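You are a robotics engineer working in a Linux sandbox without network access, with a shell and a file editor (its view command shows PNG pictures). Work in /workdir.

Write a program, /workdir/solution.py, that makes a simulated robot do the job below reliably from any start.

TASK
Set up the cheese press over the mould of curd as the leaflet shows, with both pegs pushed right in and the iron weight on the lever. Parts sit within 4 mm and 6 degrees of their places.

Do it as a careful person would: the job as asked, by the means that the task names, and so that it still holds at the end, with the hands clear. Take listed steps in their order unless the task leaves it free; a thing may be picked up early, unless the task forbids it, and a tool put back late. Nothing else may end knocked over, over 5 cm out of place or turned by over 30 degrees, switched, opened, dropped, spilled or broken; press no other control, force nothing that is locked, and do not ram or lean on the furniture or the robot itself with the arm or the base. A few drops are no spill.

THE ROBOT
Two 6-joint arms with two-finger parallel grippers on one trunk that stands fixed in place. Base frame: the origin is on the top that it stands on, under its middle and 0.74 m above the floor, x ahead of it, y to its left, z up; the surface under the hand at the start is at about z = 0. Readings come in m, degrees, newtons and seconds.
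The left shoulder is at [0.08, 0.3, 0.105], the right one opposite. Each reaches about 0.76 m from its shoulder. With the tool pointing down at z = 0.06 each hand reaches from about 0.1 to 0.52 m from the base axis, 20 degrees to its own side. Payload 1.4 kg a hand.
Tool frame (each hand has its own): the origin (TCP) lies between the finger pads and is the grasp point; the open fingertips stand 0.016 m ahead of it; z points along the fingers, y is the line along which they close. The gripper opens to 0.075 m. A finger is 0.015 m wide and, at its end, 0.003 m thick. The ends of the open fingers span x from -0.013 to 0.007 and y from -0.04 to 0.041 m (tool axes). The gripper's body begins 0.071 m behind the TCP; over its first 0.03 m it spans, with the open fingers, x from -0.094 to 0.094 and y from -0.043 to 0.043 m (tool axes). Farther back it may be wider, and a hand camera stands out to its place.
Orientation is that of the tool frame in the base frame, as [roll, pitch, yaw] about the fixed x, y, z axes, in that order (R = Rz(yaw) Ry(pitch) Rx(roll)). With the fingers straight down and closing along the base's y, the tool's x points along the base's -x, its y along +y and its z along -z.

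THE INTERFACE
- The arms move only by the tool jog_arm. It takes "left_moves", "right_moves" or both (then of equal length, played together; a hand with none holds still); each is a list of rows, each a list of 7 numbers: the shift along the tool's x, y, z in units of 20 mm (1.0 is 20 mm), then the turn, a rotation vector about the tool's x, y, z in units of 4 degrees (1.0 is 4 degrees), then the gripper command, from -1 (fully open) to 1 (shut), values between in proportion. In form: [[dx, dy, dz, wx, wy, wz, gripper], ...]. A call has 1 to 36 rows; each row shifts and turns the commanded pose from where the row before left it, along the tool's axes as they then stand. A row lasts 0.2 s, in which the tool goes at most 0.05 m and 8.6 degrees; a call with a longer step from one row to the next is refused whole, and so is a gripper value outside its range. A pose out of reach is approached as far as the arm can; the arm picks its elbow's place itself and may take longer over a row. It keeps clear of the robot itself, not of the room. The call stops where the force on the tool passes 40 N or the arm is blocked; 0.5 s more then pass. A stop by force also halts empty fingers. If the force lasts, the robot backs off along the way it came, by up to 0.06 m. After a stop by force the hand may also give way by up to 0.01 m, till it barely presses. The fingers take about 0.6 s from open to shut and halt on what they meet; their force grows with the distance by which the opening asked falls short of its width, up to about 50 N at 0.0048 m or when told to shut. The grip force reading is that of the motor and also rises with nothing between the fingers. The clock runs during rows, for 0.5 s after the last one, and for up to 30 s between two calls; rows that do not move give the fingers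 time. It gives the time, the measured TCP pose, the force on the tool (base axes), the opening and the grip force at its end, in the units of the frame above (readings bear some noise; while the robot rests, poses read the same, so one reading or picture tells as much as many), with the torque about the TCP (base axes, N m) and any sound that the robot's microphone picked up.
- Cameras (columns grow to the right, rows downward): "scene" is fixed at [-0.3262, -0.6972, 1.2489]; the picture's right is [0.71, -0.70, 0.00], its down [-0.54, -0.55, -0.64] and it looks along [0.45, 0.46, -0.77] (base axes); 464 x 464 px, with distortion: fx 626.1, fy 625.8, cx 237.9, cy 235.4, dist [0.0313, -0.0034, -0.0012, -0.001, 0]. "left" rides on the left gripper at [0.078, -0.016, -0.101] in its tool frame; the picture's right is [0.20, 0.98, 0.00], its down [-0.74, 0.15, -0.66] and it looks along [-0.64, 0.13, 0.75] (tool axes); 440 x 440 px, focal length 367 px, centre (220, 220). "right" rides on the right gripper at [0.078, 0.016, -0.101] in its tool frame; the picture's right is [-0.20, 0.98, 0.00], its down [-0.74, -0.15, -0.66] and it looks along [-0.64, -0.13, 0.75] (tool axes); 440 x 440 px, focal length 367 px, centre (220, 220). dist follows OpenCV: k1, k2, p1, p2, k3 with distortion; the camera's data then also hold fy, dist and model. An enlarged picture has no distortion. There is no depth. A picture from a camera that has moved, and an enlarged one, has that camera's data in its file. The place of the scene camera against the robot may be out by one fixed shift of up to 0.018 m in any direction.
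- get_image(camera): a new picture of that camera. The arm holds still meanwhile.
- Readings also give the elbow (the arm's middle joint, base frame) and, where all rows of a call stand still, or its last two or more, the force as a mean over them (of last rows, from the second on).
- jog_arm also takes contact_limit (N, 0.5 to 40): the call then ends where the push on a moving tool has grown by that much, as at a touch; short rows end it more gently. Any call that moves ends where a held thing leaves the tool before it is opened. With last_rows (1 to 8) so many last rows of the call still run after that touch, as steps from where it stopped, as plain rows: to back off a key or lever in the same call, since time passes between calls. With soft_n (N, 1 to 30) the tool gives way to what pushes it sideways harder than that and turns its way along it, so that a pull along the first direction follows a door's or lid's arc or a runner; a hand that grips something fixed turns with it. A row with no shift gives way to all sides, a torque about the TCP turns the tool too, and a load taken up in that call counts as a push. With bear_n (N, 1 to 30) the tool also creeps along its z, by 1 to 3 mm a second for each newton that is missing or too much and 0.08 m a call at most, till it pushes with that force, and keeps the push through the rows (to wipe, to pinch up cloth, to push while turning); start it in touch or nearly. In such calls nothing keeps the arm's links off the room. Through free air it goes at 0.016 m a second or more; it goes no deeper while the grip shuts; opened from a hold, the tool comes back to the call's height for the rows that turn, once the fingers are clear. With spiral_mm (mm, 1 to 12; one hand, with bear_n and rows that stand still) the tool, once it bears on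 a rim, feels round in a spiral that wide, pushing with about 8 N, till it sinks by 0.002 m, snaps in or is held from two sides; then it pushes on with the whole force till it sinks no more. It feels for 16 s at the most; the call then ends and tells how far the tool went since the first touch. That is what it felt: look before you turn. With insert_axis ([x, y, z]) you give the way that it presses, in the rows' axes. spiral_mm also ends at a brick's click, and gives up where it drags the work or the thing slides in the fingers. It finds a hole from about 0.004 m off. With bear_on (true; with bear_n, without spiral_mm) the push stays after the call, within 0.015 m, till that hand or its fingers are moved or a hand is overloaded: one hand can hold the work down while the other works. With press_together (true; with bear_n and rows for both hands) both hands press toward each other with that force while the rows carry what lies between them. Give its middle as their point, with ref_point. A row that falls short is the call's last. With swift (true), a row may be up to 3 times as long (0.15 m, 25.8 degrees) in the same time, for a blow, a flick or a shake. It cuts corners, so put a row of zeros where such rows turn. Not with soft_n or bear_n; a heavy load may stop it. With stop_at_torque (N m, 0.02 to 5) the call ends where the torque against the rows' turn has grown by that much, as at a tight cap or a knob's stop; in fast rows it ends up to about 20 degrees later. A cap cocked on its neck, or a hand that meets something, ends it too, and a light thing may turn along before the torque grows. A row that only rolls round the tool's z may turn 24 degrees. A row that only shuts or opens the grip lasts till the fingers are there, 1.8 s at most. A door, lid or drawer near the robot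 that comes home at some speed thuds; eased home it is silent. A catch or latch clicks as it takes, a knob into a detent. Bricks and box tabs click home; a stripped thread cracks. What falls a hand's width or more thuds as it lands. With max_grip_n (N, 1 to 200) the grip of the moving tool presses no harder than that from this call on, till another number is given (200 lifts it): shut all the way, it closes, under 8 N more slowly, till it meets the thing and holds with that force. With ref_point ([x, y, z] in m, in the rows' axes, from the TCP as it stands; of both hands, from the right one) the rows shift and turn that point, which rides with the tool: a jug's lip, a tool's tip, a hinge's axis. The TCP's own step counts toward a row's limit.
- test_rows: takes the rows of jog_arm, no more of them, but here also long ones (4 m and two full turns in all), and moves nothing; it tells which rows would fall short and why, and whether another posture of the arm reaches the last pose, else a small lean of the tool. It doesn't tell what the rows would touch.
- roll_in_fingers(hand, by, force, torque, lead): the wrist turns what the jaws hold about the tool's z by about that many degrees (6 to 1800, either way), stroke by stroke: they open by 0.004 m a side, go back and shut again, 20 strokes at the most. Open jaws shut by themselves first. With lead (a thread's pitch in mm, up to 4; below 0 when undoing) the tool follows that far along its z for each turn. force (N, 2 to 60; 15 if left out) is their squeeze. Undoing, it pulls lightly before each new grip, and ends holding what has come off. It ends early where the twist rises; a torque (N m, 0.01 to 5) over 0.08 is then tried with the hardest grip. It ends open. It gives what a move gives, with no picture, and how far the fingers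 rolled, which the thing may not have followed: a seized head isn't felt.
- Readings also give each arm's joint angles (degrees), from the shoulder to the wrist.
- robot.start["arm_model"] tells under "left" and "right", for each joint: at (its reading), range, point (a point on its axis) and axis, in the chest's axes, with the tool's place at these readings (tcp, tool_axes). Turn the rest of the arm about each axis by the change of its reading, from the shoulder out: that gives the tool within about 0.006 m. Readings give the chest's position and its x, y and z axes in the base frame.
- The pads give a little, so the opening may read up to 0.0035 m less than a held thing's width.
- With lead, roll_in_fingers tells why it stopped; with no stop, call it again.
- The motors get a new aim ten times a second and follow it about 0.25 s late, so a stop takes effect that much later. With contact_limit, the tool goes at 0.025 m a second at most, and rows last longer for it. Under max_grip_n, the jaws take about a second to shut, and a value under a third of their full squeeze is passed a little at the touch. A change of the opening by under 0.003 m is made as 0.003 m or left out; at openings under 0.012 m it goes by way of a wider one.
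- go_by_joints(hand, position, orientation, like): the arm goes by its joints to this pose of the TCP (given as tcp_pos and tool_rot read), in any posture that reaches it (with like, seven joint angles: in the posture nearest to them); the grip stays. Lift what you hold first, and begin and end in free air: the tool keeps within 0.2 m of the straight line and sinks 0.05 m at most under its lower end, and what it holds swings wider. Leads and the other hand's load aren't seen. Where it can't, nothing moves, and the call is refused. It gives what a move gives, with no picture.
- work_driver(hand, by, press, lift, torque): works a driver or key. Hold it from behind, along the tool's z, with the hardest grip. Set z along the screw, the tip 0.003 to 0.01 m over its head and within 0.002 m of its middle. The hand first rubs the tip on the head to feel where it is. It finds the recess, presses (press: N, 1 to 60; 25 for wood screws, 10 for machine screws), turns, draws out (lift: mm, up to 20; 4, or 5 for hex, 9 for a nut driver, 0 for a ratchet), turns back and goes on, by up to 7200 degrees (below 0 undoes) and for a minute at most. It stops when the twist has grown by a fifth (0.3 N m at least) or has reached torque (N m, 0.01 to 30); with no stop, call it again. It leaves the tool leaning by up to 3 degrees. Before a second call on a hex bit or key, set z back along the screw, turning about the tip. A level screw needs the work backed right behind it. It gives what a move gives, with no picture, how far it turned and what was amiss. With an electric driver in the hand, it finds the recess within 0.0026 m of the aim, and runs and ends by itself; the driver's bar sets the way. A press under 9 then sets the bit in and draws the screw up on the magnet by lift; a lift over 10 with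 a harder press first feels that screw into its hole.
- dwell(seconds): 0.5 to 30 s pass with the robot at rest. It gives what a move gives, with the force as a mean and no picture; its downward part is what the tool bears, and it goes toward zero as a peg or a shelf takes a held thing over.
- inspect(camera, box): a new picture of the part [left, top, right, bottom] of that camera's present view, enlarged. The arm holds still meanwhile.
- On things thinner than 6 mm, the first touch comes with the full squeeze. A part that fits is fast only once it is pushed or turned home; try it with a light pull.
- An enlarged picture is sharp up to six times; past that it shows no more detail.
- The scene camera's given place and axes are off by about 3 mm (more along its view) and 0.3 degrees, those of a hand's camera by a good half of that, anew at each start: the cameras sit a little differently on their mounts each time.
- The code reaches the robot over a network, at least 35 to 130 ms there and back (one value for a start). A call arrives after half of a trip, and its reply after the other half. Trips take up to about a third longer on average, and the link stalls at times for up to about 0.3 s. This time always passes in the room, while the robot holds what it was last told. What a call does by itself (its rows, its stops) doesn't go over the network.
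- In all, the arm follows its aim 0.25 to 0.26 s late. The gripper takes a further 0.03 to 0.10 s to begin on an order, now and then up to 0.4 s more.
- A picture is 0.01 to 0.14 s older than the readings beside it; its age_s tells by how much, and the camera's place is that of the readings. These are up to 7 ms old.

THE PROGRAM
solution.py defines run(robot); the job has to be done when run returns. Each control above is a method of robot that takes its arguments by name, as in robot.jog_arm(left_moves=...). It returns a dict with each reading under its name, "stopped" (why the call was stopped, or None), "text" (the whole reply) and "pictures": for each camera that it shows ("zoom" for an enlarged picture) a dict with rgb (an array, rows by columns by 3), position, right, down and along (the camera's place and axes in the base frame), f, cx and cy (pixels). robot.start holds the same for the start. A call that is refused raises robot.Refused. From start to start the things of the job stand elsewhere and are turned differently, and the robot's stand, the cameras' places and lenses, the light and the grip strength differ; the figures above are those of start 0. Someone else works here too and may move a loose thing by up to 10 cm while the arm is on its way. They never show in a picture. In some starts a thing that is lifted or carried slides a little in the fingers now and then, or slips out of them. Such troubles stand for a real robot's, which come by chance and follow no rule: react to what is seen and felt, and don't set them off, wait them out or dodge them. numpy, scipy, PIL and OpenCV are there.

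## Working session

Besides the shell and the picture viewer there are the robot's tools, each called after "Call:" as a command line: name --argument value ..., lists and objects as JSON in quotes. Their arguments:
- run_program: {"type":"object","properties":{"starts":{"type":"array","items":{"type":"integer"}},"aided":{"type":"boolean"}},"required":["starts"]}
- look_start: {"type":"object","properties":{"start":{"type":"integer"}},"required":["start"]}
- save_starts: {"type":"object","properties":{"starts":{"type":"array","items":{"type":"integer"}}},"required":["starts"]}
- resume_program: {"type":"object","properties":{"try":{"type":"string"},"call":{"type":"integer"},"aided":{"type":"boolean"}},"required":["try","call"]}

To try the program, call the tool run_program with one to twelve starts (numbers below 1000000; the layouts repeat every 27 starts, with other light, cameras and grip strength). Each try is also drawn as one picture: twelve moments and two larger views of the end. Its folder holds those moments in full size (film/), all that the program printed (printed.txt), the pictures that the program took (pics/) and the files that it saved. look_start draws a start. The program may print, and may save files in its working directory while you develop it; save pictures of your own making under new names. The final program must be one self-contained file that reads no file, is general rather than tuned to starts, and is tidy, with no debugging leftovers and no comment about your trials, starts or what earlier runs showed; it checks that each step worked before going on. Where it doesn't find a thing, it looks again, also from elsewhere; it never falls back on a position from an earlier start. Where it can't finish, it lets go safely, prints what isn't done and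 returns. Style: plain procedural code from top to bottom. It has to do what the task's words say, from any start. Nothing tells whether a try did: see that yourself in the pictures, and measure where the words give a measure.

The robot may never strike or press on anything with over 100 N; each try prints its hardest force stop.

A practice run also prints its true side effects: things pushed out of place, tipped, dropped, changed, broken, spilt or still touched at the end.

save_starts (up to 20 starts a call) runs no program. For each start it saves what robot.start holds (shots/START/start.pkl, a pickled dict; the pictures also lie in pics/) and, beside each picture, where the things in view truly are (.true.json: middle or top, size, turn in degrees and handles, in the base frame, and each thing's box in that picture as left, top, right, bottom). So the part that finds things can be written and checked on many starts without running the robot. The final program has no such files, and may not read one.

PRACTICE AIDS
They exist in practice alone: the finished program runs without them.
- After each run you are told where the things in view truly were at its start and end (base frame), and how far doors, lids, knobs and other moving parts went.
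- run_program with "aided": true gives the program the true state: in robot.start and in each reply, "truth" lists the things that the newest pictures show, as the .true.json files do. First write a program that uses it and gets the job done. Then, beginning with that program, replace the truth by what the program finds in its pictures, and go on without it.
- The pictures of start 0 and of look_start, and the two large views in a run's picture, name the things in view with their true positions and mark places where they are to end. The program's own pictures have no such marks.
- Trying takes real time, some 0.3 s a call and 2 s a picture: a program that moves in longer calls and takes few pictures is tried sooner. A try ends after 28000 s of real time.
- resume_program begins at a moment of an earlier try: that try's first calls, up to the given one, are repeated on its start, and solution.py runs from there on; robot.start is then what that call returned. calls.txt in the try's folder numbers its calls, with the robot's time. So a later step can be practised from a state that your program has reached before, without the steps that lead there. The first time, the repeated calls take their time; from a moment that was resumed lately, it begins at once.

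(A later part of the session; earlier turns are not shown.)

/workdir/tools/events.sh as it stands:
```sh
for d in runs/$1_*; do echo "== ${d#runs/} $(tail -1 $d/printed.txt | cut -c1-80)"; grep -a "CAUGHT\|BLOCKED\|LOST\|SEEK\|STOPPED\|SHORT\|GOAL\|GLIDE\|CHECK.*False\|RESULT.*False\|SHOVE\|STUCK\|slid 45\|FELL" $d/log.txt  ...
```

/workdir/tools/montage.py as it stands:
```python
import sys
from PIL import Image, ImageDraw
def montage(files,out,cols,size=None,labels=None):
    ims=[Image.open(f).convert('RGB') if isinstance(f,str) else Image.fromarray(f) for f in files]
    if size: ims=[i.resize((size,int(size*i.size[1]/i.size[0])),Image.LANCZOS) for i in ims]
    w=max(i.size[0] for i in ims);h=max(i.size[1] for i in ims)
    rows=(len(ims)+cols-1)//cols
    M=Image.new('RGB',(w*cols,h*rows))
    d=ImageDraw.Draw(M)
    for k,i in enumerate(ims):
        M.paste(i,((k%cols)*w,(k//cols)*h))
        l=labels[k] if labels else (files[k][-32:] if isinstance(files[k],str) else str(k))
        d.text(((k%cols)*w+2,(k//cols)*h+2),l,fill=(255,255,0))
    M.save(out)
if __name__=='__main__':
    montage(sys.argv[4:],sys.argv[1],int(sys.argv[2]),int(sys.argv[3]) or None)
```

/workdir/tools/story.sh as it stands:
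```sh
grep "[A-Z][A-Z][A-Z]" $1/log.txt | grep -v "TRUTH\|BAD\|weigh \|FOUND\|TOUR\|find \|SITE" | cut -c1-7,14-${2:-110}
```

Call:
run_program --starts '[14,22,24,60,61,62]' --aided true

```text
start 14: the program ran to its end; ended at 2029 s after 1370 calls; force stops 0; side effects: none; picture: runs/030_start14/film.png
truly, at the start (base frame, m): cheese press base middle [0.314, -0.283, 0.027], turned -92.0 degrees; whey dish middle [0.057, -0.121, 0.009], turned -12.0 degrees; cheese mould middle [0.332, 0.012, 0.036], turned 143.0 degrees; round follower middle [0.169, 0.009, 0.019], turned -2.0 degrees; drilled post middle [0.171, -0.232, 0.119], turned -134.0 degrees; plain post middle [0.554, -0.494, 0.119], turned 62.0 degrees; guide rail middle [0.245, -0.657, 0.008], turned -27.0 degrees; square ram middle [0.408, -0.65, 0.047], turned -90.0 degrees; press lever middle [0.438, -0.25, 0.038], turned -90.0 degrees; iron weight middle [0.374, 0.138, 0.017], turned -69.0 degrees; long peg middle [0.282, -0.5, 0.03], turned -90.0 degrees; short peg middle [0.261, -0.56, 0.031], turned -90.0 degrees; leaflet middle [0.595, -0.038, 0.133], turned -87.0 degrees
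truly, at the end (base frame, m): cheese press base middle [0.314, -0.283, 0.027], turned -92.0 degrees; whey dish middle [0.316, -0.228, 0.055], turned 28.0 degrees; cheese mould middle [0.316, -0.229, 0.086], turned 142.0 degrees; round follower middle [0.316, -0.229, 0.117], turned -26.0 degrees; drilled post middle [0.319, -0.154, 0.137], turned -93.0 degrees; plain post middle [0.313, -0.303, 0.136], turned 87.0 degrees; guide rail middle [0.316, -0.229, 0.174], turned -92.0 degrees; square ram middle [0.317, -0.229, 0.179], turned -93.0 degrees; press lever middle [0.314, -0.287, 0.239], turned -92.0 degrees; iron weight middle [0.308, -0.425, 0.257], turned -161.0 degrees; long peg middle [0.293, -0.152, 0.031], turned -93.0 degrees; short peg middle [0.313, -0.155, 0.234], turned -93.0 degrees
The press is set up.

start 22: the program ran to its end; ended at 1506 s after 1155 calls; force stops 0; side effects: none; picture: runs/030_start22/film.png
truly, at the start (base frame, m): cheese press base middle [0.304, 0.287, 0.027], turned -91.0 degrees; whey dish middle [0.114, 0.445, 0.009], turned 161.0 degrees; cheese mould middle [0.45, 0.491, 0.036], turned -117.0 degrees; round follower middle [0.105, 0.619, 0.019], turned 89.0 degrees; drilled post middle [0.226, 0.042, 0.119], turned -50.0 degrees; plain post middle [0.577, 0.034, 0.119], turned 58.0 degrees; guide rail middle [0.169, -0.11, 0.008], turned 142.0 degrees; square ram middle [0.458, -0.15, 0.047], turned -90.0 degrees; press lever middle [0.488, 0.25, 0.038], turned -90.0 degrees; iron weight middle [0.477, 0.614, 0.017], turned -8.0 degrees; long peg middle [0.332, 0.0, 0.03], turned -90.0 degrees; leaflet middle [0.644, 0.496, 0.133], turned -89.0 degrees
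truly, at the end (base frame, m): cheese press base middle [0.304, 0.287, 0.027], turned -91.0 degrees; whey dish middle [0.304, 0.343, 0.055], turned 26.0 degrees; cheese mould middle [0.305, 0.343, 0.086], turned -136.0 degrees; round follower middle [0.305, 0.343, 0.117], turned -1.0 degrees; drilled post middle [0.308, 0.417, 0.137], turned 88.0 degrees; plain post middle [0.304, 0.267, 0.136], turned 88.0 degrees; guide rail middle [0.305, 0.342, 0.174], turned 88.0 degrees; square ram middle [0.305, 0.341, 0.179], turned -92.0 degrees; press lever middle [0.304, 0.284, 0.239], turned -92.0 degrees; long peg middle [0.281, 0.418, 0.031], turned -91.0 degrees; short peg middle [0.302, 0.416, 0.234], turned -92.0 degrees; leaflet middle [0.644, 0.496, 0.133], turned -89.0 degrees
The press is set up.

start 24: the program ran to its end; ended at 1928 s after 1408 calls; force stops 0; side effects: none; picture: runs/030_start24/film.png
truly, at the start (base frame, m): cheese press base middle [0.303, -0.195, 0.027], turned 59.0 degrees; whey dish middle [0.161, 0.102, 0.009], turned -154.0 degrees; cheese mould middle [0.451, 0.171, 0.036], turned 42.0 degrees; round follower middle [0.227, 0.282, 0.019], turned 178.0 degrees; drilled post middle [0.355, -0.648, 0.119], turned -98.0 degrees; plain post middle [0.551, -0.267, 0.119], turned -92.0 degrees; guide rail middle [0.164, -0.586, 0.008], turned -110.0 degrees; press lever middle [0.488, -0.15, 0.038], turned -90.0 degrees; iron weight middle [0.34, 0.191, 0.017], turned 152.0 degrees; long peg middle [0.332, -0.4, 0.03], turned -90.0 degrees; leaflet middle [0.653, 0.178, 0.133], turned -94.0 degrees
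truly, at the end (base frame, m): cheese press base middle [0.367, -0.162, 0.027], turned -85.0 degrees; whey dish middle [0.363, -0.108, 0.055], turned 141.0 degrees; cheese mould middle [0.362, -0.107, 0.086], turned 26.0 degrees; round follower middle [0.362, -0.108, 0.117], turned 96.0 degrees; drilled post middle [0.355, -0.034, 0.137], turned -85.0 degrees; plain post middle [0.369, -0.183, 0.136], turned -85.0 degrees; guide rail middle [0.363, -0.109, 0.174], turned -84.0 degrees; square ram middle [0.363, -0.108, 0.179], turned -84.0 degrees; press lever middle [0.368, -0.167, 0.239], turned -84.0 degrees; iron weight middle [0.382, -0.305, 0.257], turned 102.0 degrees; long peg middle [0.328, -0.035, 0.031], turned -85.0 degrees; short peg middle [0.349, -0.036, 0.234], turned -84.0 degrees
The press is set up.

start 60: the program ran to its end; ended at 2065 s after 1580 calls; force stops 0; side effects: none; picture: runs/030_start60/film.png
truly, at the start (base frame, m): cheese press base middle [0.222, -0.138, 0.027], turned -97.0 degrees; whey dish middle [0.152, 0.125, 0.009], turned -165.0 degrees; cheese mould middle [0.458, 0.085, 0.036], turned -98.0 degrees; round follower middle [0.233, 0.294, 0.019], turned -154.0 degrees; drilled post middle [0.578, -0.56, 0.119], turned -113.0 degrees; plain post middle [0.559, -0.298, 0.119], turned -85.0 degrees; guide rail middle [0.233, -0.599, 0.008], turned 153.0 degrees; square ram middle [0.458, -0.55, 0.047], turned -90.0 degrees; press lever middle [0.488, -0.15, 0.038], turned -90.0 degrees; iron weight middle [0.347, 0.18, 0.017], turned -166.0 degrees; long peg middle [0.332, -0.4, 0.03], turned -90.0 degrees; short peg middle [0.311, -0.46, 0.031], turned -90.0 degrees; leaflet middle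 [0.628, 0.201, 0.133], turned -91.0 degrees
truly, at the end (base frame, m): cheese press base middle [0.338, -0.175, 0.027], turned -105.0 degrees; whey dish middle [0.352, -0.122, 0.055], turned 130.0 degrees; cheese mould middle [0.352, -0.123, 0.086], turned -117.0 degrees; round follower middle [0.353, -0.123, 0.117], turned 153.0 degrees; drilled post middle [0.372, -0.051, 0.137], turned -106.0 degrees; plain post middle [0.332, -0.195, 0.136], turned -106.0 degrees; guide rail middle [0.352, -0.123, 0.174], turned 74.0 degrees; square ram middle [0.353, -0.123, 0.179], turned -106.0 degrees; press lever middle [0.337, -0.179, 0.239], turned -106.0 degrees; iron weight middle [0.299, -0.313, 0.257], turned 135.0 degrees; short peg middle [0.366, -0.05, 0.234], turned -108.0 degrees
The press is set up.

start 61: the program ran to its end; ended at 1029 s after 842 calls; force stops 0; side effects: none; picture: runs/030_start61/film.png
truly, at the start (base frame, m): cheese press base middle [0.244, -0.109, 0.027], turned -6.0 degrees; whey dish middle [0.201, 0.087, 0.009], turned -159.0 degrees; cheese mould middle [0.332, 0.196, 0.036], turned -97.0 degrees; round follower middle [0.262, 0.328, 0.019], turned -98.0 degrees; drilled post middle [0.173, -0.124, 0.061], turned 43.0 degrees; plain post middle [0.555, -0.17, 0.119], turned 38.0 degrees; guide rail middle [0.289, -0.506, 0.008], turned 21.0 degrees; square ram middle [0.458, -0.45, 0.047], turned -90.0 degrees; press lever middle [0.488, -0.05, 0.038], turned -90.0 degrees; iron weight middle [0.228, 0.43, 0.017], turned -59.0 degrees; long peg middle [0.332, -0.3, 0.03], turned -90.0 degrees; short peg middle [0.311, -0.36, 0.031], turned -90.0 degrees; leaflet middle [0.634, 0.14, 0.133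], turned -90.0 degrees
truly, at the end (base frame, m): cheese press base middle [0.268, -0.056, 0.027], turned -173.0 degrees; whey dish middle [0.324, -0.05, 0.055], turned 33.0 degrees; cheese mould middle [0.322, -0.05, 0.086], turned -119.0 degrees; round follower middle [0.322, -0.049, 0.117], turned 173.0 degrees; drilled post middle [0.416, -0.035, 0.113], turned -173.0 degrees; plain post middle [0.555, -0.17, 0.119], turned 38.0 degrees; guide rail middle [0.289, -0.506, 0.008], turned 21.0 degrees; square ram middle [0.458, -0.45, 0.047], turned -90.0 degrees; press lever middle [0.489, -0.049, 0.038], turned -90.0 degrees; iron weight middle [0.228, 0.43, 0.017], turned -59.0 degrees; long peg middle [0.333, -0.3, 0.03], turned -91.0 degrees; short peg middle [0.31, -0.36, 0.031], turned -87.0 degrees
Not done: drilled post, plain post, long peg, rail, ram, lever, short peg, weight

start 62: the program ran to its end; ended at 1808 s after 1296 calls; force stops 0; side effects: none; picture: runs/030_start62/film.png
truly, at the start (base frame, m): cheese press base middle [0.368, -0.206, 0.027], turned -88.0 degrees; whey dish middle [0.194, 0.024, 0.009], turned -106.0 degrees; cheese mould middle [0.347, 0.063, 0.036], turned 81.0 degrees; round follower middle [0.249, 0.239, 0.019], turned -143.0 degrees; drilled post middle [0.629, -0.575, 0.119], turned 161.0 degrees; plain post middle [0.213, -0.499, 0.119], turned 31.0 degrees; guide rail middle [0.279, -0.706, 0.008], turned -97.0 degrees; square ram middle [0.458, -0.65, 0.047], turned -90.0 degrees; press lever middle [0.488, -0.25, 0.038], turned -90.0 degrees; iron weight middle [0.474, 0.246, 0.017], turned -68.0 degrees; long peg middle [0.332, -0.5, 0.03], turned -90.0 degrees; short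 peg middle [0.311, -0.56, 0.031], turned -90.0 degrees; leaflet middle [0.639, 0.072, 0.133], turned -96.0 degrees
truly, at the end (base frame, m): cheese press base middle [0.369, -0.206, 0.027], turned -88.0 degrees; whey dish middle [0.367, -0.152, 0.055], turned 162.0 degrees; cheese mould middle [0.367, -0.152, 0.086], turned 50.0 degrees; round follower middle [0.367, -0.153, 0.117], turned 149.0 degrees; drilled post middle [0.365, -0.077, 0.137], turned -88.0 degrees; plain post middle [0.37, -0.226, 0.136], turned 92.0 degrees; guide rail middle [0.368, -0.152, 0.174], turned -88.0 degrees; press lever middle [0.37, -0.21, 0.239], turned -88.0 degrees; iron weight middle [0.373, -0.349, 0.257], turned 20.0 degrees; long peg middle [0.339, -0.077, 0.031], turned -88.0 degrees
The press is set up.
```

```bash
cd /workdir; sh tools/events.sh 030 70 20; sh tools/story.sh runs/030_start61 130 | grep -a -v "EXAMINE" | awk '$1>480' | head -50
```

```text
== 030_start14 The press is set up.
 462.7 SEEK mould;1385.8 GOAL not free left [ 78.8 42. 63.2 -9.5 168.6 92.4];1385.8 GOAL not free left [ 78.8 42.2 65.8 -12.3 168.6 92.4];1505.6 GOAL not free left [ 79.8 48.4 53. -7.6 149.6 -89.6];1813.5 RESULT short peg [ 0. -0.1 -2.5 0.9 -0.3 0.1] False;1992.7 fit 1352 right base q0.74 s0.9 n303 slid 45;
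== 030_start22 The press is set up.
 779.9 RESULT long peg [ -0.1 1.5 -48.9 1.5 -0.2 0.2] Fal; 818.1 RESULT long peg [ -0.8 0.3 -25.5 0.5 0.2 0. ] Fal;
== 030_start24 The press is set up.
 195.1 fit 162 scene dish q0.75 s1.2 n199 slid 45; 280.6 BLOCKED True 6.91; 347.6 STOPPED stopped in row 6 (right hand): the held thing lef; 349.1 LOST dish; 355.6 SEEK dish; 955.4 RESULT long peg [ -0.4 0.6 -50.4 1.3 -0.6 0.1] Fal;1261.6 BLOCKED True 4.63;1311.9 fit 993 scene lever q0.77 s1.1 n75 slid 45;1723.2 RESULT short peg [ 0.4 0.7 -9.4 1.3 0.2 0.1] False;
== 030_start60 The press is set up.
 711.0 STOPPED stopped in row 9 (left hand): the held thing left; 711.0 LOST follower; 716.8 SEEK follower;1198.2 RESULT long peg [ -0.7 1.2 -51.4 1.4 -0.3 -0.1] Fal;1292.8 STOPPED stopped in row 7 (right hand): the held thing lef;1292.8 LOST rail;1298.7 SEEK rail;
== 030_start61 Not done: drilled post, plain post, long peg, rail, ram, lever, short peg, weigh
 334.3 BLOCKED True 5.32; 346.5 BLOCKED True 4.97; 538.9 fit 418 scene base q0.78 s0.8 n171 slid 45; 571.2 fit 442 scene base q0.73 s0.5 n228 slid 45; 764.3 SEEK drilled post;
== 030_start62 The press is set up.
 296.3 fit 230 right dish q0.87 s1.1 n1410 slid 45; 299.9 BLOCKED False 0.79; 303.3 SEEK dish; 608.4 fit 475 scene base q0.65 s1.2 n81 slid 45;1568.8 RESULT short peg [ -0.8 1.4 -12.8 5.1 3.6 0.1] Fa;
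 490.3 ROUTE mould 4.0 0 0
 490.3 PUT IN mould left [ 0.2 -0.3 -0.9] [57.9 28.1 70.3 62.3 91.4  3.2]
 538.9 RESULT mould [ 1.2 -1.6 -0.   0.1  0.  -0.1] True
 538.9 ROUTE follower 1.88 0 0
 538.9 TAKE follower left [-4.5 -2.6 32.6] [ 0.3  0.2 -0.9] 0
 571.2 ROUTE follower 3.03 0 0
 571.2 PUT IN follower left [ 0.2 -0.3 -0.9] [52.8 27.3 69.2 64.2 90.  -1.2]
 614.1 RESULT follower [ 0.4 -0.1  0.1 -0.1 -0.1 -0.4] True
 614.1 CENTRE [ 1.5 -1.3 -0. ]
 614.1 TAKE follower left [ 3.7 -3.7 32.6] [ 0.3 -0.2 -0.9] 1
 650.0 CENTRE [ 1.1  0.  -0. ]
 650.0 ROUTE drilled post 1.39 0 0
 650.0 TAKE drilled post right [ -5.    0.  171.4] [ 0.  -0.5 -0.9] 0
 678.6 ROUTE drilled post 3.6 0 0
 678.6 PUT IN drilled post right [ 0.9  0.1 -0.5] [ 49.7  -3.4 109.7  18.7 124.   26.5]
 764.3 RESULT drilled post [ 2.3  2.8  0.6  0.3 -0.3 -0.1] True
 764.3 SEEK drilled post
1022.6 CHECK dish [-1.2  0.4 -0.1  0.  -0.  -0.1] True
1022.6 CHECK mould [ 0.8  0.4  0.   0.   0.1 -0.2] True
1022.6 CHECK follower [-0.2 -0.7  0.  -0.1 -0.   1. ] True
```

View /workdir/runs/030_start61/film.png

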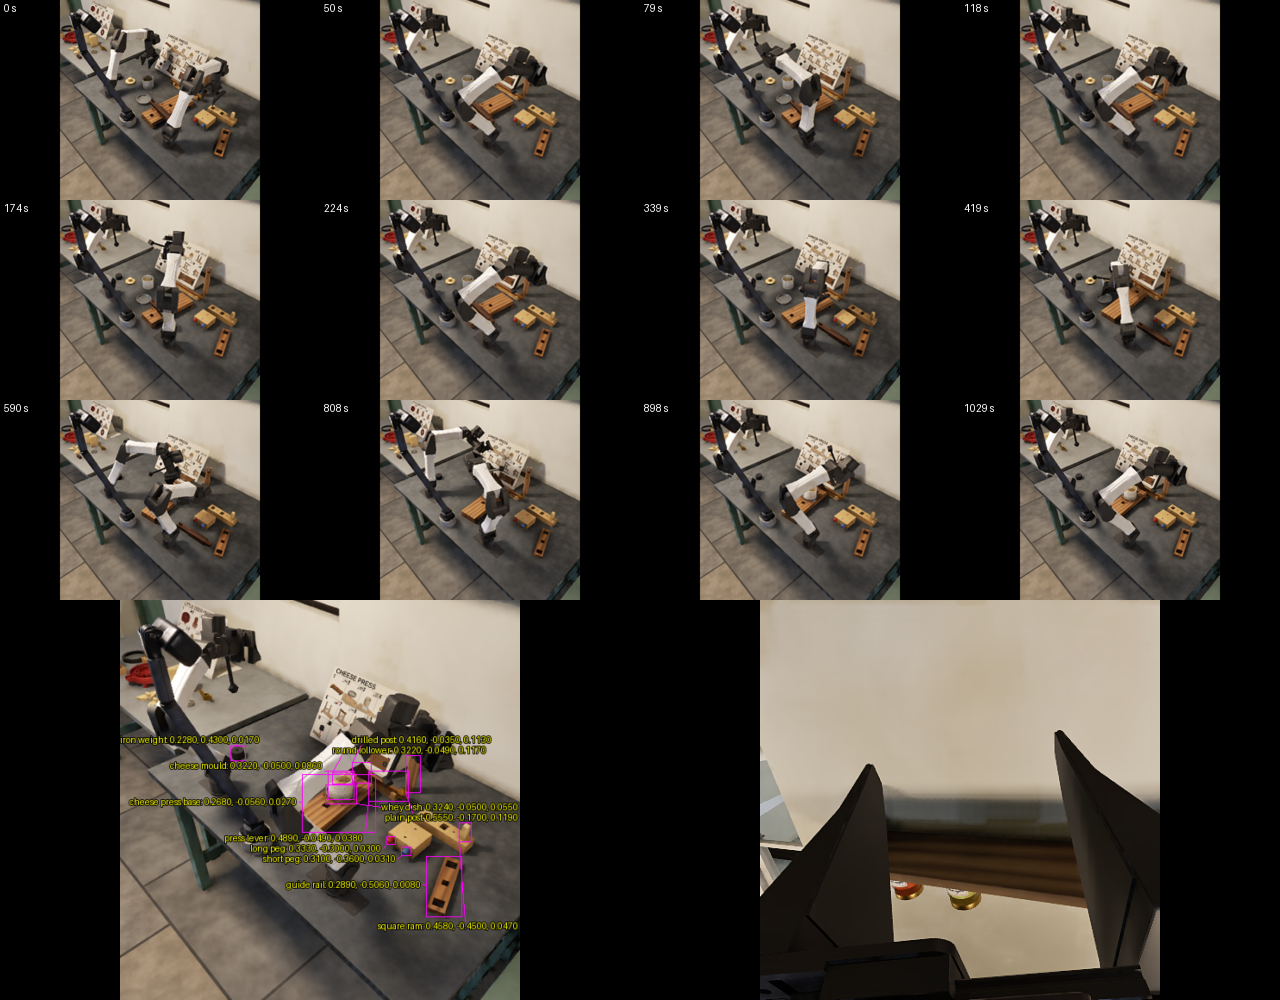

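```bash
cd /workdir && awk '$1>=650 && $1<=800' runs/030_start61/log.txt | grep -a -v "path\|arrived\|watch" | grep -a "post\|drive\|[A-Z][A-Z]\|lift\|closed" | cut -c1-7,14-140 | head -90; grep -a "FOUND drilled\|POSTS" runs/030_start61/log.txt | tail -3;  sh tools/story.sh runs/030_start61 130 | grep -a -v "EXAMINE" | awk '$1<480' | head -20
```

```text
 650.0 EXAMINE mould [0.1 1.1] 0.65
 650.0 EXAMINE mould [0.1 1.1] 0.65
 650.0 EXAMINE mould [0.1 1.1] 0.65
 650.0 EXAMINE mould [0.1 1.1] 0.65
 650.0 CENTRE [ 1.1  0.  -0. ]
 650.0    fit 518 scene drilled post q0.79 s0.2 n336 
 650.0    fit 519 scene drilled post q0.79 s0.2 n336 
 650.0 ROUTE drilled post 1.39 0 0
 650.0 TAKE drilled post right [ -5.    0.  171.4] [ 0.  -0.5 -0.9] 0
 663.4    fit 524 right drilled post q0.70 s1.5 n882 
 663.4    fit 525 right drilled post q0.68 s1.0 n1332 
 665.7    fit 527 right drilled post q0.59 s0.7 n1728 
 672.9 closed 29.5 56.2
 675.3 lift [ 0.8  1.2  0.5  0.3 -0.2  0.3] [-0.6  2.   2.8] 29.5
 678.6 lift [-0.5 -0.8 -1.5  0.4 -0.3 -0.1] [-0.2 -1.7 -2.1] 29.5
 678.6    fit 539 right drilled post q0.79 s0.6 n724 
 678.6    fit 540 scene drilled post q0.75 s0.9 n1410 
 678.6    fit 541 scene drilled post q0.70 s0.3 n298 
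 678.6    fit 541 scene plain post q0.58 s0.4 n342 
 678.6 ROUTE drilled post 3.6 0 0
 678.6 PUT IN drilled post right [ 0.9  0.1 -0.5] [ 49.7  -3.4 109.7  18.7 124.   26.5]
 687.4    fit 544 scene plain post q0.56 s0.2 n340 
 689.8 line up drilled post [36.4  2. ] 3.96
 698.9    fit BAD 549 left base q0.32 s0.8 n1140 
 698.9    fit BAD 549 left drilled post q0.17 s2.6 n738 
 698.9    fit BAD 550 left base q0.22 s1.1 n1417 
 698.9    fit BAD 550 left drilled post q0.19 s2.8 n1147 
 703.3    fit BAD 555 left base q0.26 s1.3 n1455 
 703.3    fit BAD 555 left drilled post q0.19 s2.1 n1134 
 703.3 line up drilled post [39.1  1.4] 3.97
 708.9    fit BAD 558 left drilled post q0.16 s1.2 n555 
 708.9    fit 558 left plain post q0.56 s0.9 n199 
 708.9    fit BAD 559 left drilled post q0.16 s2.2 n1183 
 713.2    fit BAD 564 left drilled post q0.16 s1.6 n1174 
 713.2 line up drilled post [38.5  0.9] 3.96
 717.5    fit BAD 567 left drilled post q0.16 s2.8 n723 
 717.5    fit BAD 567 left plain post q0.08 s0.3 n562 
 717.5    fit BAD 568 left drilled post q0.26 s4.2 n1467 
 720.3    fit BAD 571 left drilled post q0.25 s4.2 n1471 
 720.3 line up drilled post [37.9  0.4] 3.96
 726.1    fit BAD 574 left drilled post q0.12 s2.6 n609 
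 726.1    fit BAD 575 left base q0.35 s1.0 n1327 
 726.1    fit BAD 575 left drilled post q0.15 s3.0 n1219 
 728.1    fit BAD 577 left base q0.34 s1.1 n1290 
 728.1    fit BAD 577 left drilled post q0.15 s2.8 n1224 
 728.1 line up drilled post [37.8  0.4] 3.96
 728.1 drive [37.8  0.4] 1.1 0.0 [ 1.3  0.2 -1. ] 0.1
 729.5 drive [32.1  3.2] 0.7 0.7 [ 1.7  0.5 -0.7] 0.7
 730.4 drive [30.4  2. ] 0.4 0.5 [ 1.3  0.  -0.4] 0.4
 731.2 drive [29.7  0.2] 0.3 0.5 [ 1.2 -0.  -0.3] 0.1
 732.4 drive [21.8  1.6] -0.6 0.5 [-0.  -0.4  0.6] 0.3
 732.4    fit BAD 582 left drilled post q0.24 s3.7 n1053 
 732.4 drive [21.9  1.5] -0.6 0.5 [-0.  -0.4  0.6] 0.3
 733.7 drive [14.3  2.9] -1.1 0.5 [-0.4 -0.4  1. ] 0.6
 735.1 drive [0.3 4.3] -0.9 0.5 [ 0.5 -0.1  0.6] 0.6
 735.1    fit BAD 585 left base q0.34 s0.7 n1377 
 735.1    fit BAD 585 left drilled post q0.31 s1.5 n855 
 735.1    fit BAD 586 left drilled post q0.15 s2.9 n642 
 735.1 driven [0.3 4.3]
 741.4    fit BAD 590 right drilled post q0.33 s3.6 n1068 slid 45
 741.4    fit BAD 591 left drilled post q0.17 s2.2 n615 
 741.4    fit BAD 592 scene drilled post q0.09 s2.4 n168 
 741.4 EXAMINE drilled post [0.2 4.4] 4.38
 746.6    fit BAD 595 left base q0.32 s0.5 n267 
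 746.6    fit BAD 595 left cradle q0.17 s1.5 n282 
 746.6    fit BAD 595 left drilled post q0.13 s0.9 n1260 
 746.6    fit 595 left plain post q0.79 s1.6 n642 
 746.6    fit BAD 595 left rack q0.28 s0.4 n295 
 746.6    fit BAD 595 left peg block q0.24 s0.4 n139 
 746.6    fit BAD 596 left base q0.23 s0.6 n225 
 746.6    fit BAD 596 left drilled post q0.13 s0.9 n1668 
 746.6 EXAMINE drilled post [0.1 4.1] 4.38
 755.4    fit BAD 599 right drilled post q0.18 s1.3 n1057 
 755.4    fit 599 right plain post q0.73 s1.2 n498 
 755.4    fit BAD 600 right drilled post q0.13 s1.6 n1632 
 755.4 EXAMINE drilled post [0.5 3.7] 4.36
 759.1    fit BAD 603 left cradle q0.28 s1.6 n438 
 759.1    fit BAD 603 left drilled post q0.16 s1.8 n1161 
 759.1    fit 603 left plain post q0.82 s1.9 n352 
 759.1    fit BAD 604 left drilled post q0.15 s1.7 n1602 
 759.1 EXAMINE drilled post [0.5 3.7] 4.36
 764.3    fit BAD 607 right cradle q0.31 s1.8 n205 
 764.3    fit BAD 607 right drilled post q0.17 s1.9 n933 
 764.3    fit BAD 608 right drilled post q0.13 s2.7 n1426 
 764.3 RESULT drilled post [ 2.3  2.8  0.6  0.3 -0.3 -0.1] True
 764.3 TRUTH base [268. -56.   0.] -173.0 believed [263.1 -52.   -0. ]
 764.3 TRUTH dish [-56.3   0.9  55. ] 33.0 0 [0.046, 0.064] believed [-56.    0.3  54.9]
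 764.3 TRUTH mould [-54.3   0.6  86. ] -119.0 0 [0.05, 0.122] believed [-54.    0.1  86.1]
 764.3 TRUTH follower [-54.5  -0.4 117. ] 173.0 0 [0.098, 0.136] believed [-54.2  -0.7 117.2]
 764.3 TRUTH drilled post [-149.5   -2.8  113. ] -173.0 30 [0.001, 0.225] believed [-128.4    2.3  136.3]
 199.5   105 POSTS 0.65 1.19
 199.5   105 POSTS 0.65 1.19
 199.5   105 FOUND drilled post 0.60 WRONG 5mm 39d
  31.4 POSTS 0.85 0.85
  56.6 POSTS 0.85 0.85
  78.3 POSTS 0.85 0.85
  99.7 POSTS 0.85 0.85
 123.0 POSTS 0.85 0.85
 144.3 POSTS 0.85 1.12
 167.9 POSTS 0.85 1.16
 173.8 POSTS 0.85 1.16
 188.8 POSTS 0.77 1.25
 199.5 POSTS 0.65 1.19
 199.5 POSTS 0.65 1.19
 235.6 TAKE drilled post right [ -4.8   0.  128.5] [-0.  -0.3 -0.9] 4
 270.0 SET DOWN drilled post right [ 216.  -470.    14.7]
 291.4 TAKE base right [ 22.3 -34.   54.8] [-0.2  0.  -1. ] 1
 334.3 BLOCKED True 5.32
 337.8 TAKE base right [ 22.3 -34.   54.8] [-0.2  0.  -1. ] 1
 346.5 BLOCKED True 4.97
 350.1 TAKE base right [17.7 34.  54.8] [ 0.2 -0.  -1. ] 0
 375.3 SET DOWN base right [261.1 -52.6   0. ]
 400.5 ROUTE dish 2.0 0 0
```

```bash
cd /workdir && python3 tools/montage.py v/a.png 3 440 runs/030_start61/fits/{0539,0540,0549,0550,0559,0568}.png; awk '$1>=678 && $1<=700' runs/030_start61/log.txt | cut -c1-150 | head -40; grep -a " base q" runs/030_start61/log.txt | awk '$1>375' | cut -c1-7,14-70 | tr '\n' ';' | sed 's/  */ /g'
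```

```text
 678.6   293 lift [-0.5 -0.8 -1.5  0.4 -0.3 -0.1] [-0.2 -1.7 -2.1] 29.5
 678.6   293    fit 539 right drilled post q0.79 s0.6 n724 
 678.6   293    fit 540 scene drilled post q0.75 s0.9 n1410 
 678.6   294    fit 541 scene base q0.53 s0.5 n285 
 678.6   294    fit 541 scene lever q0.74 s0.5 n228 
 678.6   294    fit 541 scene cradle q0.47 s0.4 n109 
 678.6   294    fit 541 scene drilled post q0.70 s0.3 n298 
 678.6   294    fit 541 scene plain post q0.58 s0.4 n342 
 678.6   294    fit 541 scene rack q0.72 s0.3 n316 
 678.6   294    fit 541 scene rail q0.78 s0.1 n429 
 678.6   294    fit 541 scene peg block q0.78 s0.6 n204 
 678.6   294    fit 541 scene ram q0.38 s0.5 n85 
 678.6   294 ROUTE drilled post 3.6 0 0
 678.6   294 PUT IN drilled post right [ 0.9  0.1 -0.5] [ 49.7  -3.4 109.7  18.7 124.   26.5]
 678.6   295 path right 0.04 4
 687.4   295 arrived right [ 0.1  0.2  0.6 -0.6  0.3  0.1]
 687.4   295    fit 544 scene base q0.55 s0.4 n282 
 687.4   295    fit 544 scene lever q0.65 s0.4 n222 
 687.4   295    fit 544 scene cradle q0.48 s0.4 n109 
 687.4   295    fit 544 scene plain post q0.56 s0.2 n340 
 687.4   295    fit 544 scene rack q0.81 s0.1 n318 
 687.4   295    fit 544 scene rail q0.76 s0.1 n429 
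 687.4   295    fit 544 scene peg block q0.74 s0.5 n204 
 687.4   296    fit 544 scene ram q0.47 s0.4 n85 
 687.4   296    fit 545 scene base q0.51 s0.6 n522 
 689.8   296 line up drilled post [36.4  2. ] 3.96
 689.8   298 watch left ['base', 'drilled post'] 40 3.96 [0.9 1.  1.1]
 689.8   298 path left 0.04 2
 698.9   298 arrived left [-0.3  0.3  0.5 -0.7 -0.6 -0. ]
 698.9   298    fit BAD 549 left base q0.32 s0.8 n1140 
 698.9   298    fit 549 left lever q0.84 s0.8 n411 
 698.9   298    fit 549 left cradle q0.37 s0.8 n384 
 698.9   298    fit BAD 549 left drilled post q0.17 s2.6 n738 
 698.9   298    fit 549 left mould q0.85 s1.2 n627 
 698.9   298    fit 549 left dish q0.88 s0.3 n267 
 698.9   298    fit 549 left follower q0.49 s1.0 n234 
 698.9   298    fit BAD 550 left base q0.22 s1.1 n1417 
 698.9   299    fit BAD 550 left drilled post q0.19 s2.8 n1147 
 375.3 fit 285 right base q0.73 s1.0 n660 ; 375.3 fit 286 scene base q0.62 s1.9 n1206 ; 385.7 fit 290 scene base q0.54 s1.0 n1012 ; 385.7 fit 291 right base q0.78 s1.1 n618 ; 400.5 fit 303 right base q0.85 s1.2 n660 ; 400.5 fit 304 scene base q0.54 s1.3 n1117 ; 400.5 fit 305 scene base q0.55 s0.4 n300 ; 405.4 fit 308 right base q0.92 s1.6 n234 ; 423.1 fit 328 scene base q0.55 s0.4 n363 ; 436.4 fit 332 scene base q0.54 s0.6 n270 ; 436.4 fit 333 right base q0.77 s0.8 n742 ; 436.4 fit 334 scene base q0.61 s0.4 n585 ; 446.8 fit 338 left base q0.70 s0.8 n1086 ; 446.8 fit 339 left base q0.65 s0.7 n1302 ; 450.8 fit 344 left base q0.66 s0.9 n1338 ; 456.5 fit 351 left base q0.67 s0.8 n1398 ; 456.5 fit 352 left base q0.66 s0.5 n1398 ; 462.7 fit 357 right base q0.54 s1.9 n1602 ; 462.7 fit 358 left base q0.71 s0.8 n1089 ; 462.7 fit 359 scene base q0.62 s0.4 n555 ; 462.7 fit 360 scene base q0.56 s0.7 n267 ; 462.7 fit 361 scene base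 q0.56 s0.6 n267 ; 478.0 fit 366 left base q0.72 s0.4 n846 ; 490.3 fit 379 scene base q0.76 s0.6 n249 ; 497.4 fit 382 scene base q0.71 s0.6 n246 ; 505.6 fit 388 right base q0.71 s1.9 n1282 ; 523.4 fit 398 right base q0.70 s2.0 n408 ; 538.9 fit 416 left base q0.78 s1.2 n438 ; 538.9 fit 417 right base q0.73 s1.0 n576 ; 538.9 fit 418 scene base q0.78 s0.8 n171 slid 45; 538.9 fit 419 scene base q0.79 s0.6 n177 ; 571.2 fit 442 scene base q0.73 s0.5 n228 slid 45; 580.8 fit 445 scene base q0.74 s0.5 n234 ; 589.5 fit 451 right base q0.78 s0.8 n963 ; 597.1 fit 460 right base q0.73 s0.8 n913 ; 614.1 fit 482 left base q0.71 s1.7 n445 ; 614.1 fit 483 right base q0.77 s1.0 n612 ; 622.9 fit 488 left base q0.71 s1.1 n1125 ; 650.0 fit 516 scene base q0.70 s1.7 n1312 ; 650.0 fit 517 left base q0.77 s1.0 n894 ; 650.0 fit 518 scene base q0.73 s0.4 n243 ; 650.0 fit 519 scene base q0.73 s0.3 n237 ; 678.6 fit 541 scene base q0.53 s0.5 n285 ; 687.4 fit 544 scene base q0.55 s0.4 n282 ; 687.4 fit 545 scene base q0.51 s0.6 n522 ; 698.9 fit BAD 549 left base q0.32 s0.8 n1140 ; 698.9 fit BAD 550 left base q0.22 s1.1 n1417 ; 703.3 fit BAD 555 left base q0.26 s1.3 n1455 ; 708.9 fit 558 left base q0.72 s2.3 n1026 ; 708.9 fit 559 left base q0.77 s1.6 n1072 ; 713.2 fit 564 left base q0.76 s1.5 n1080 ; 717.5 fit 567 left base q0.69 s1.3 n954 ; 717.5 fit 568 left base q0.78 s0.8 n862 ; 720.3 fit 571 left base q0.79 s1.1 n870 ; 726.1 fit 574 left base q0.55 s0.9 n1092 ; 726.1 fit BAD 575 left base q0.35 s1.0 n1327 ; 728.1 fit BAD 577 left base q0.34 s1.1 n1290 ; 732.4 fit 582 left base q0.50 s1.5 n1185 slid 3; 735.1 fit BAD 585 left base q0.34 s0.7 n1377 ; 741.4 fit 591 left base q0.41 s0.6 n1342 ; 741.4 fit 592 scene base q0.65 s0.6 n238 ; 746.6 fit BAD 595 left base q0.32 s0.5 n267 ; 746.6 fit BAD 596 left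 base q0.23 s0.6 n225 ; 755.4 fit 599 right base q0.64 s3.0 n580 ; 755.4 fit 600 right base q0.64 s0.9 n661 ; 759.1 fit 603 left base q0.64 s0.6 n805 ; 759.1 fit 604 left base q0.60 s0.7 n616 ; 764.3 fit 607 right base q0.78 s1.1 n787 ; 764.3 fit 608 right base q0.66 s0.7 n697 ; 764.3 fit 609 scene base q0.58 s0.3 n252 ;1022.6 fit 838 right base q0.61 s2.0 n1194 ;
```

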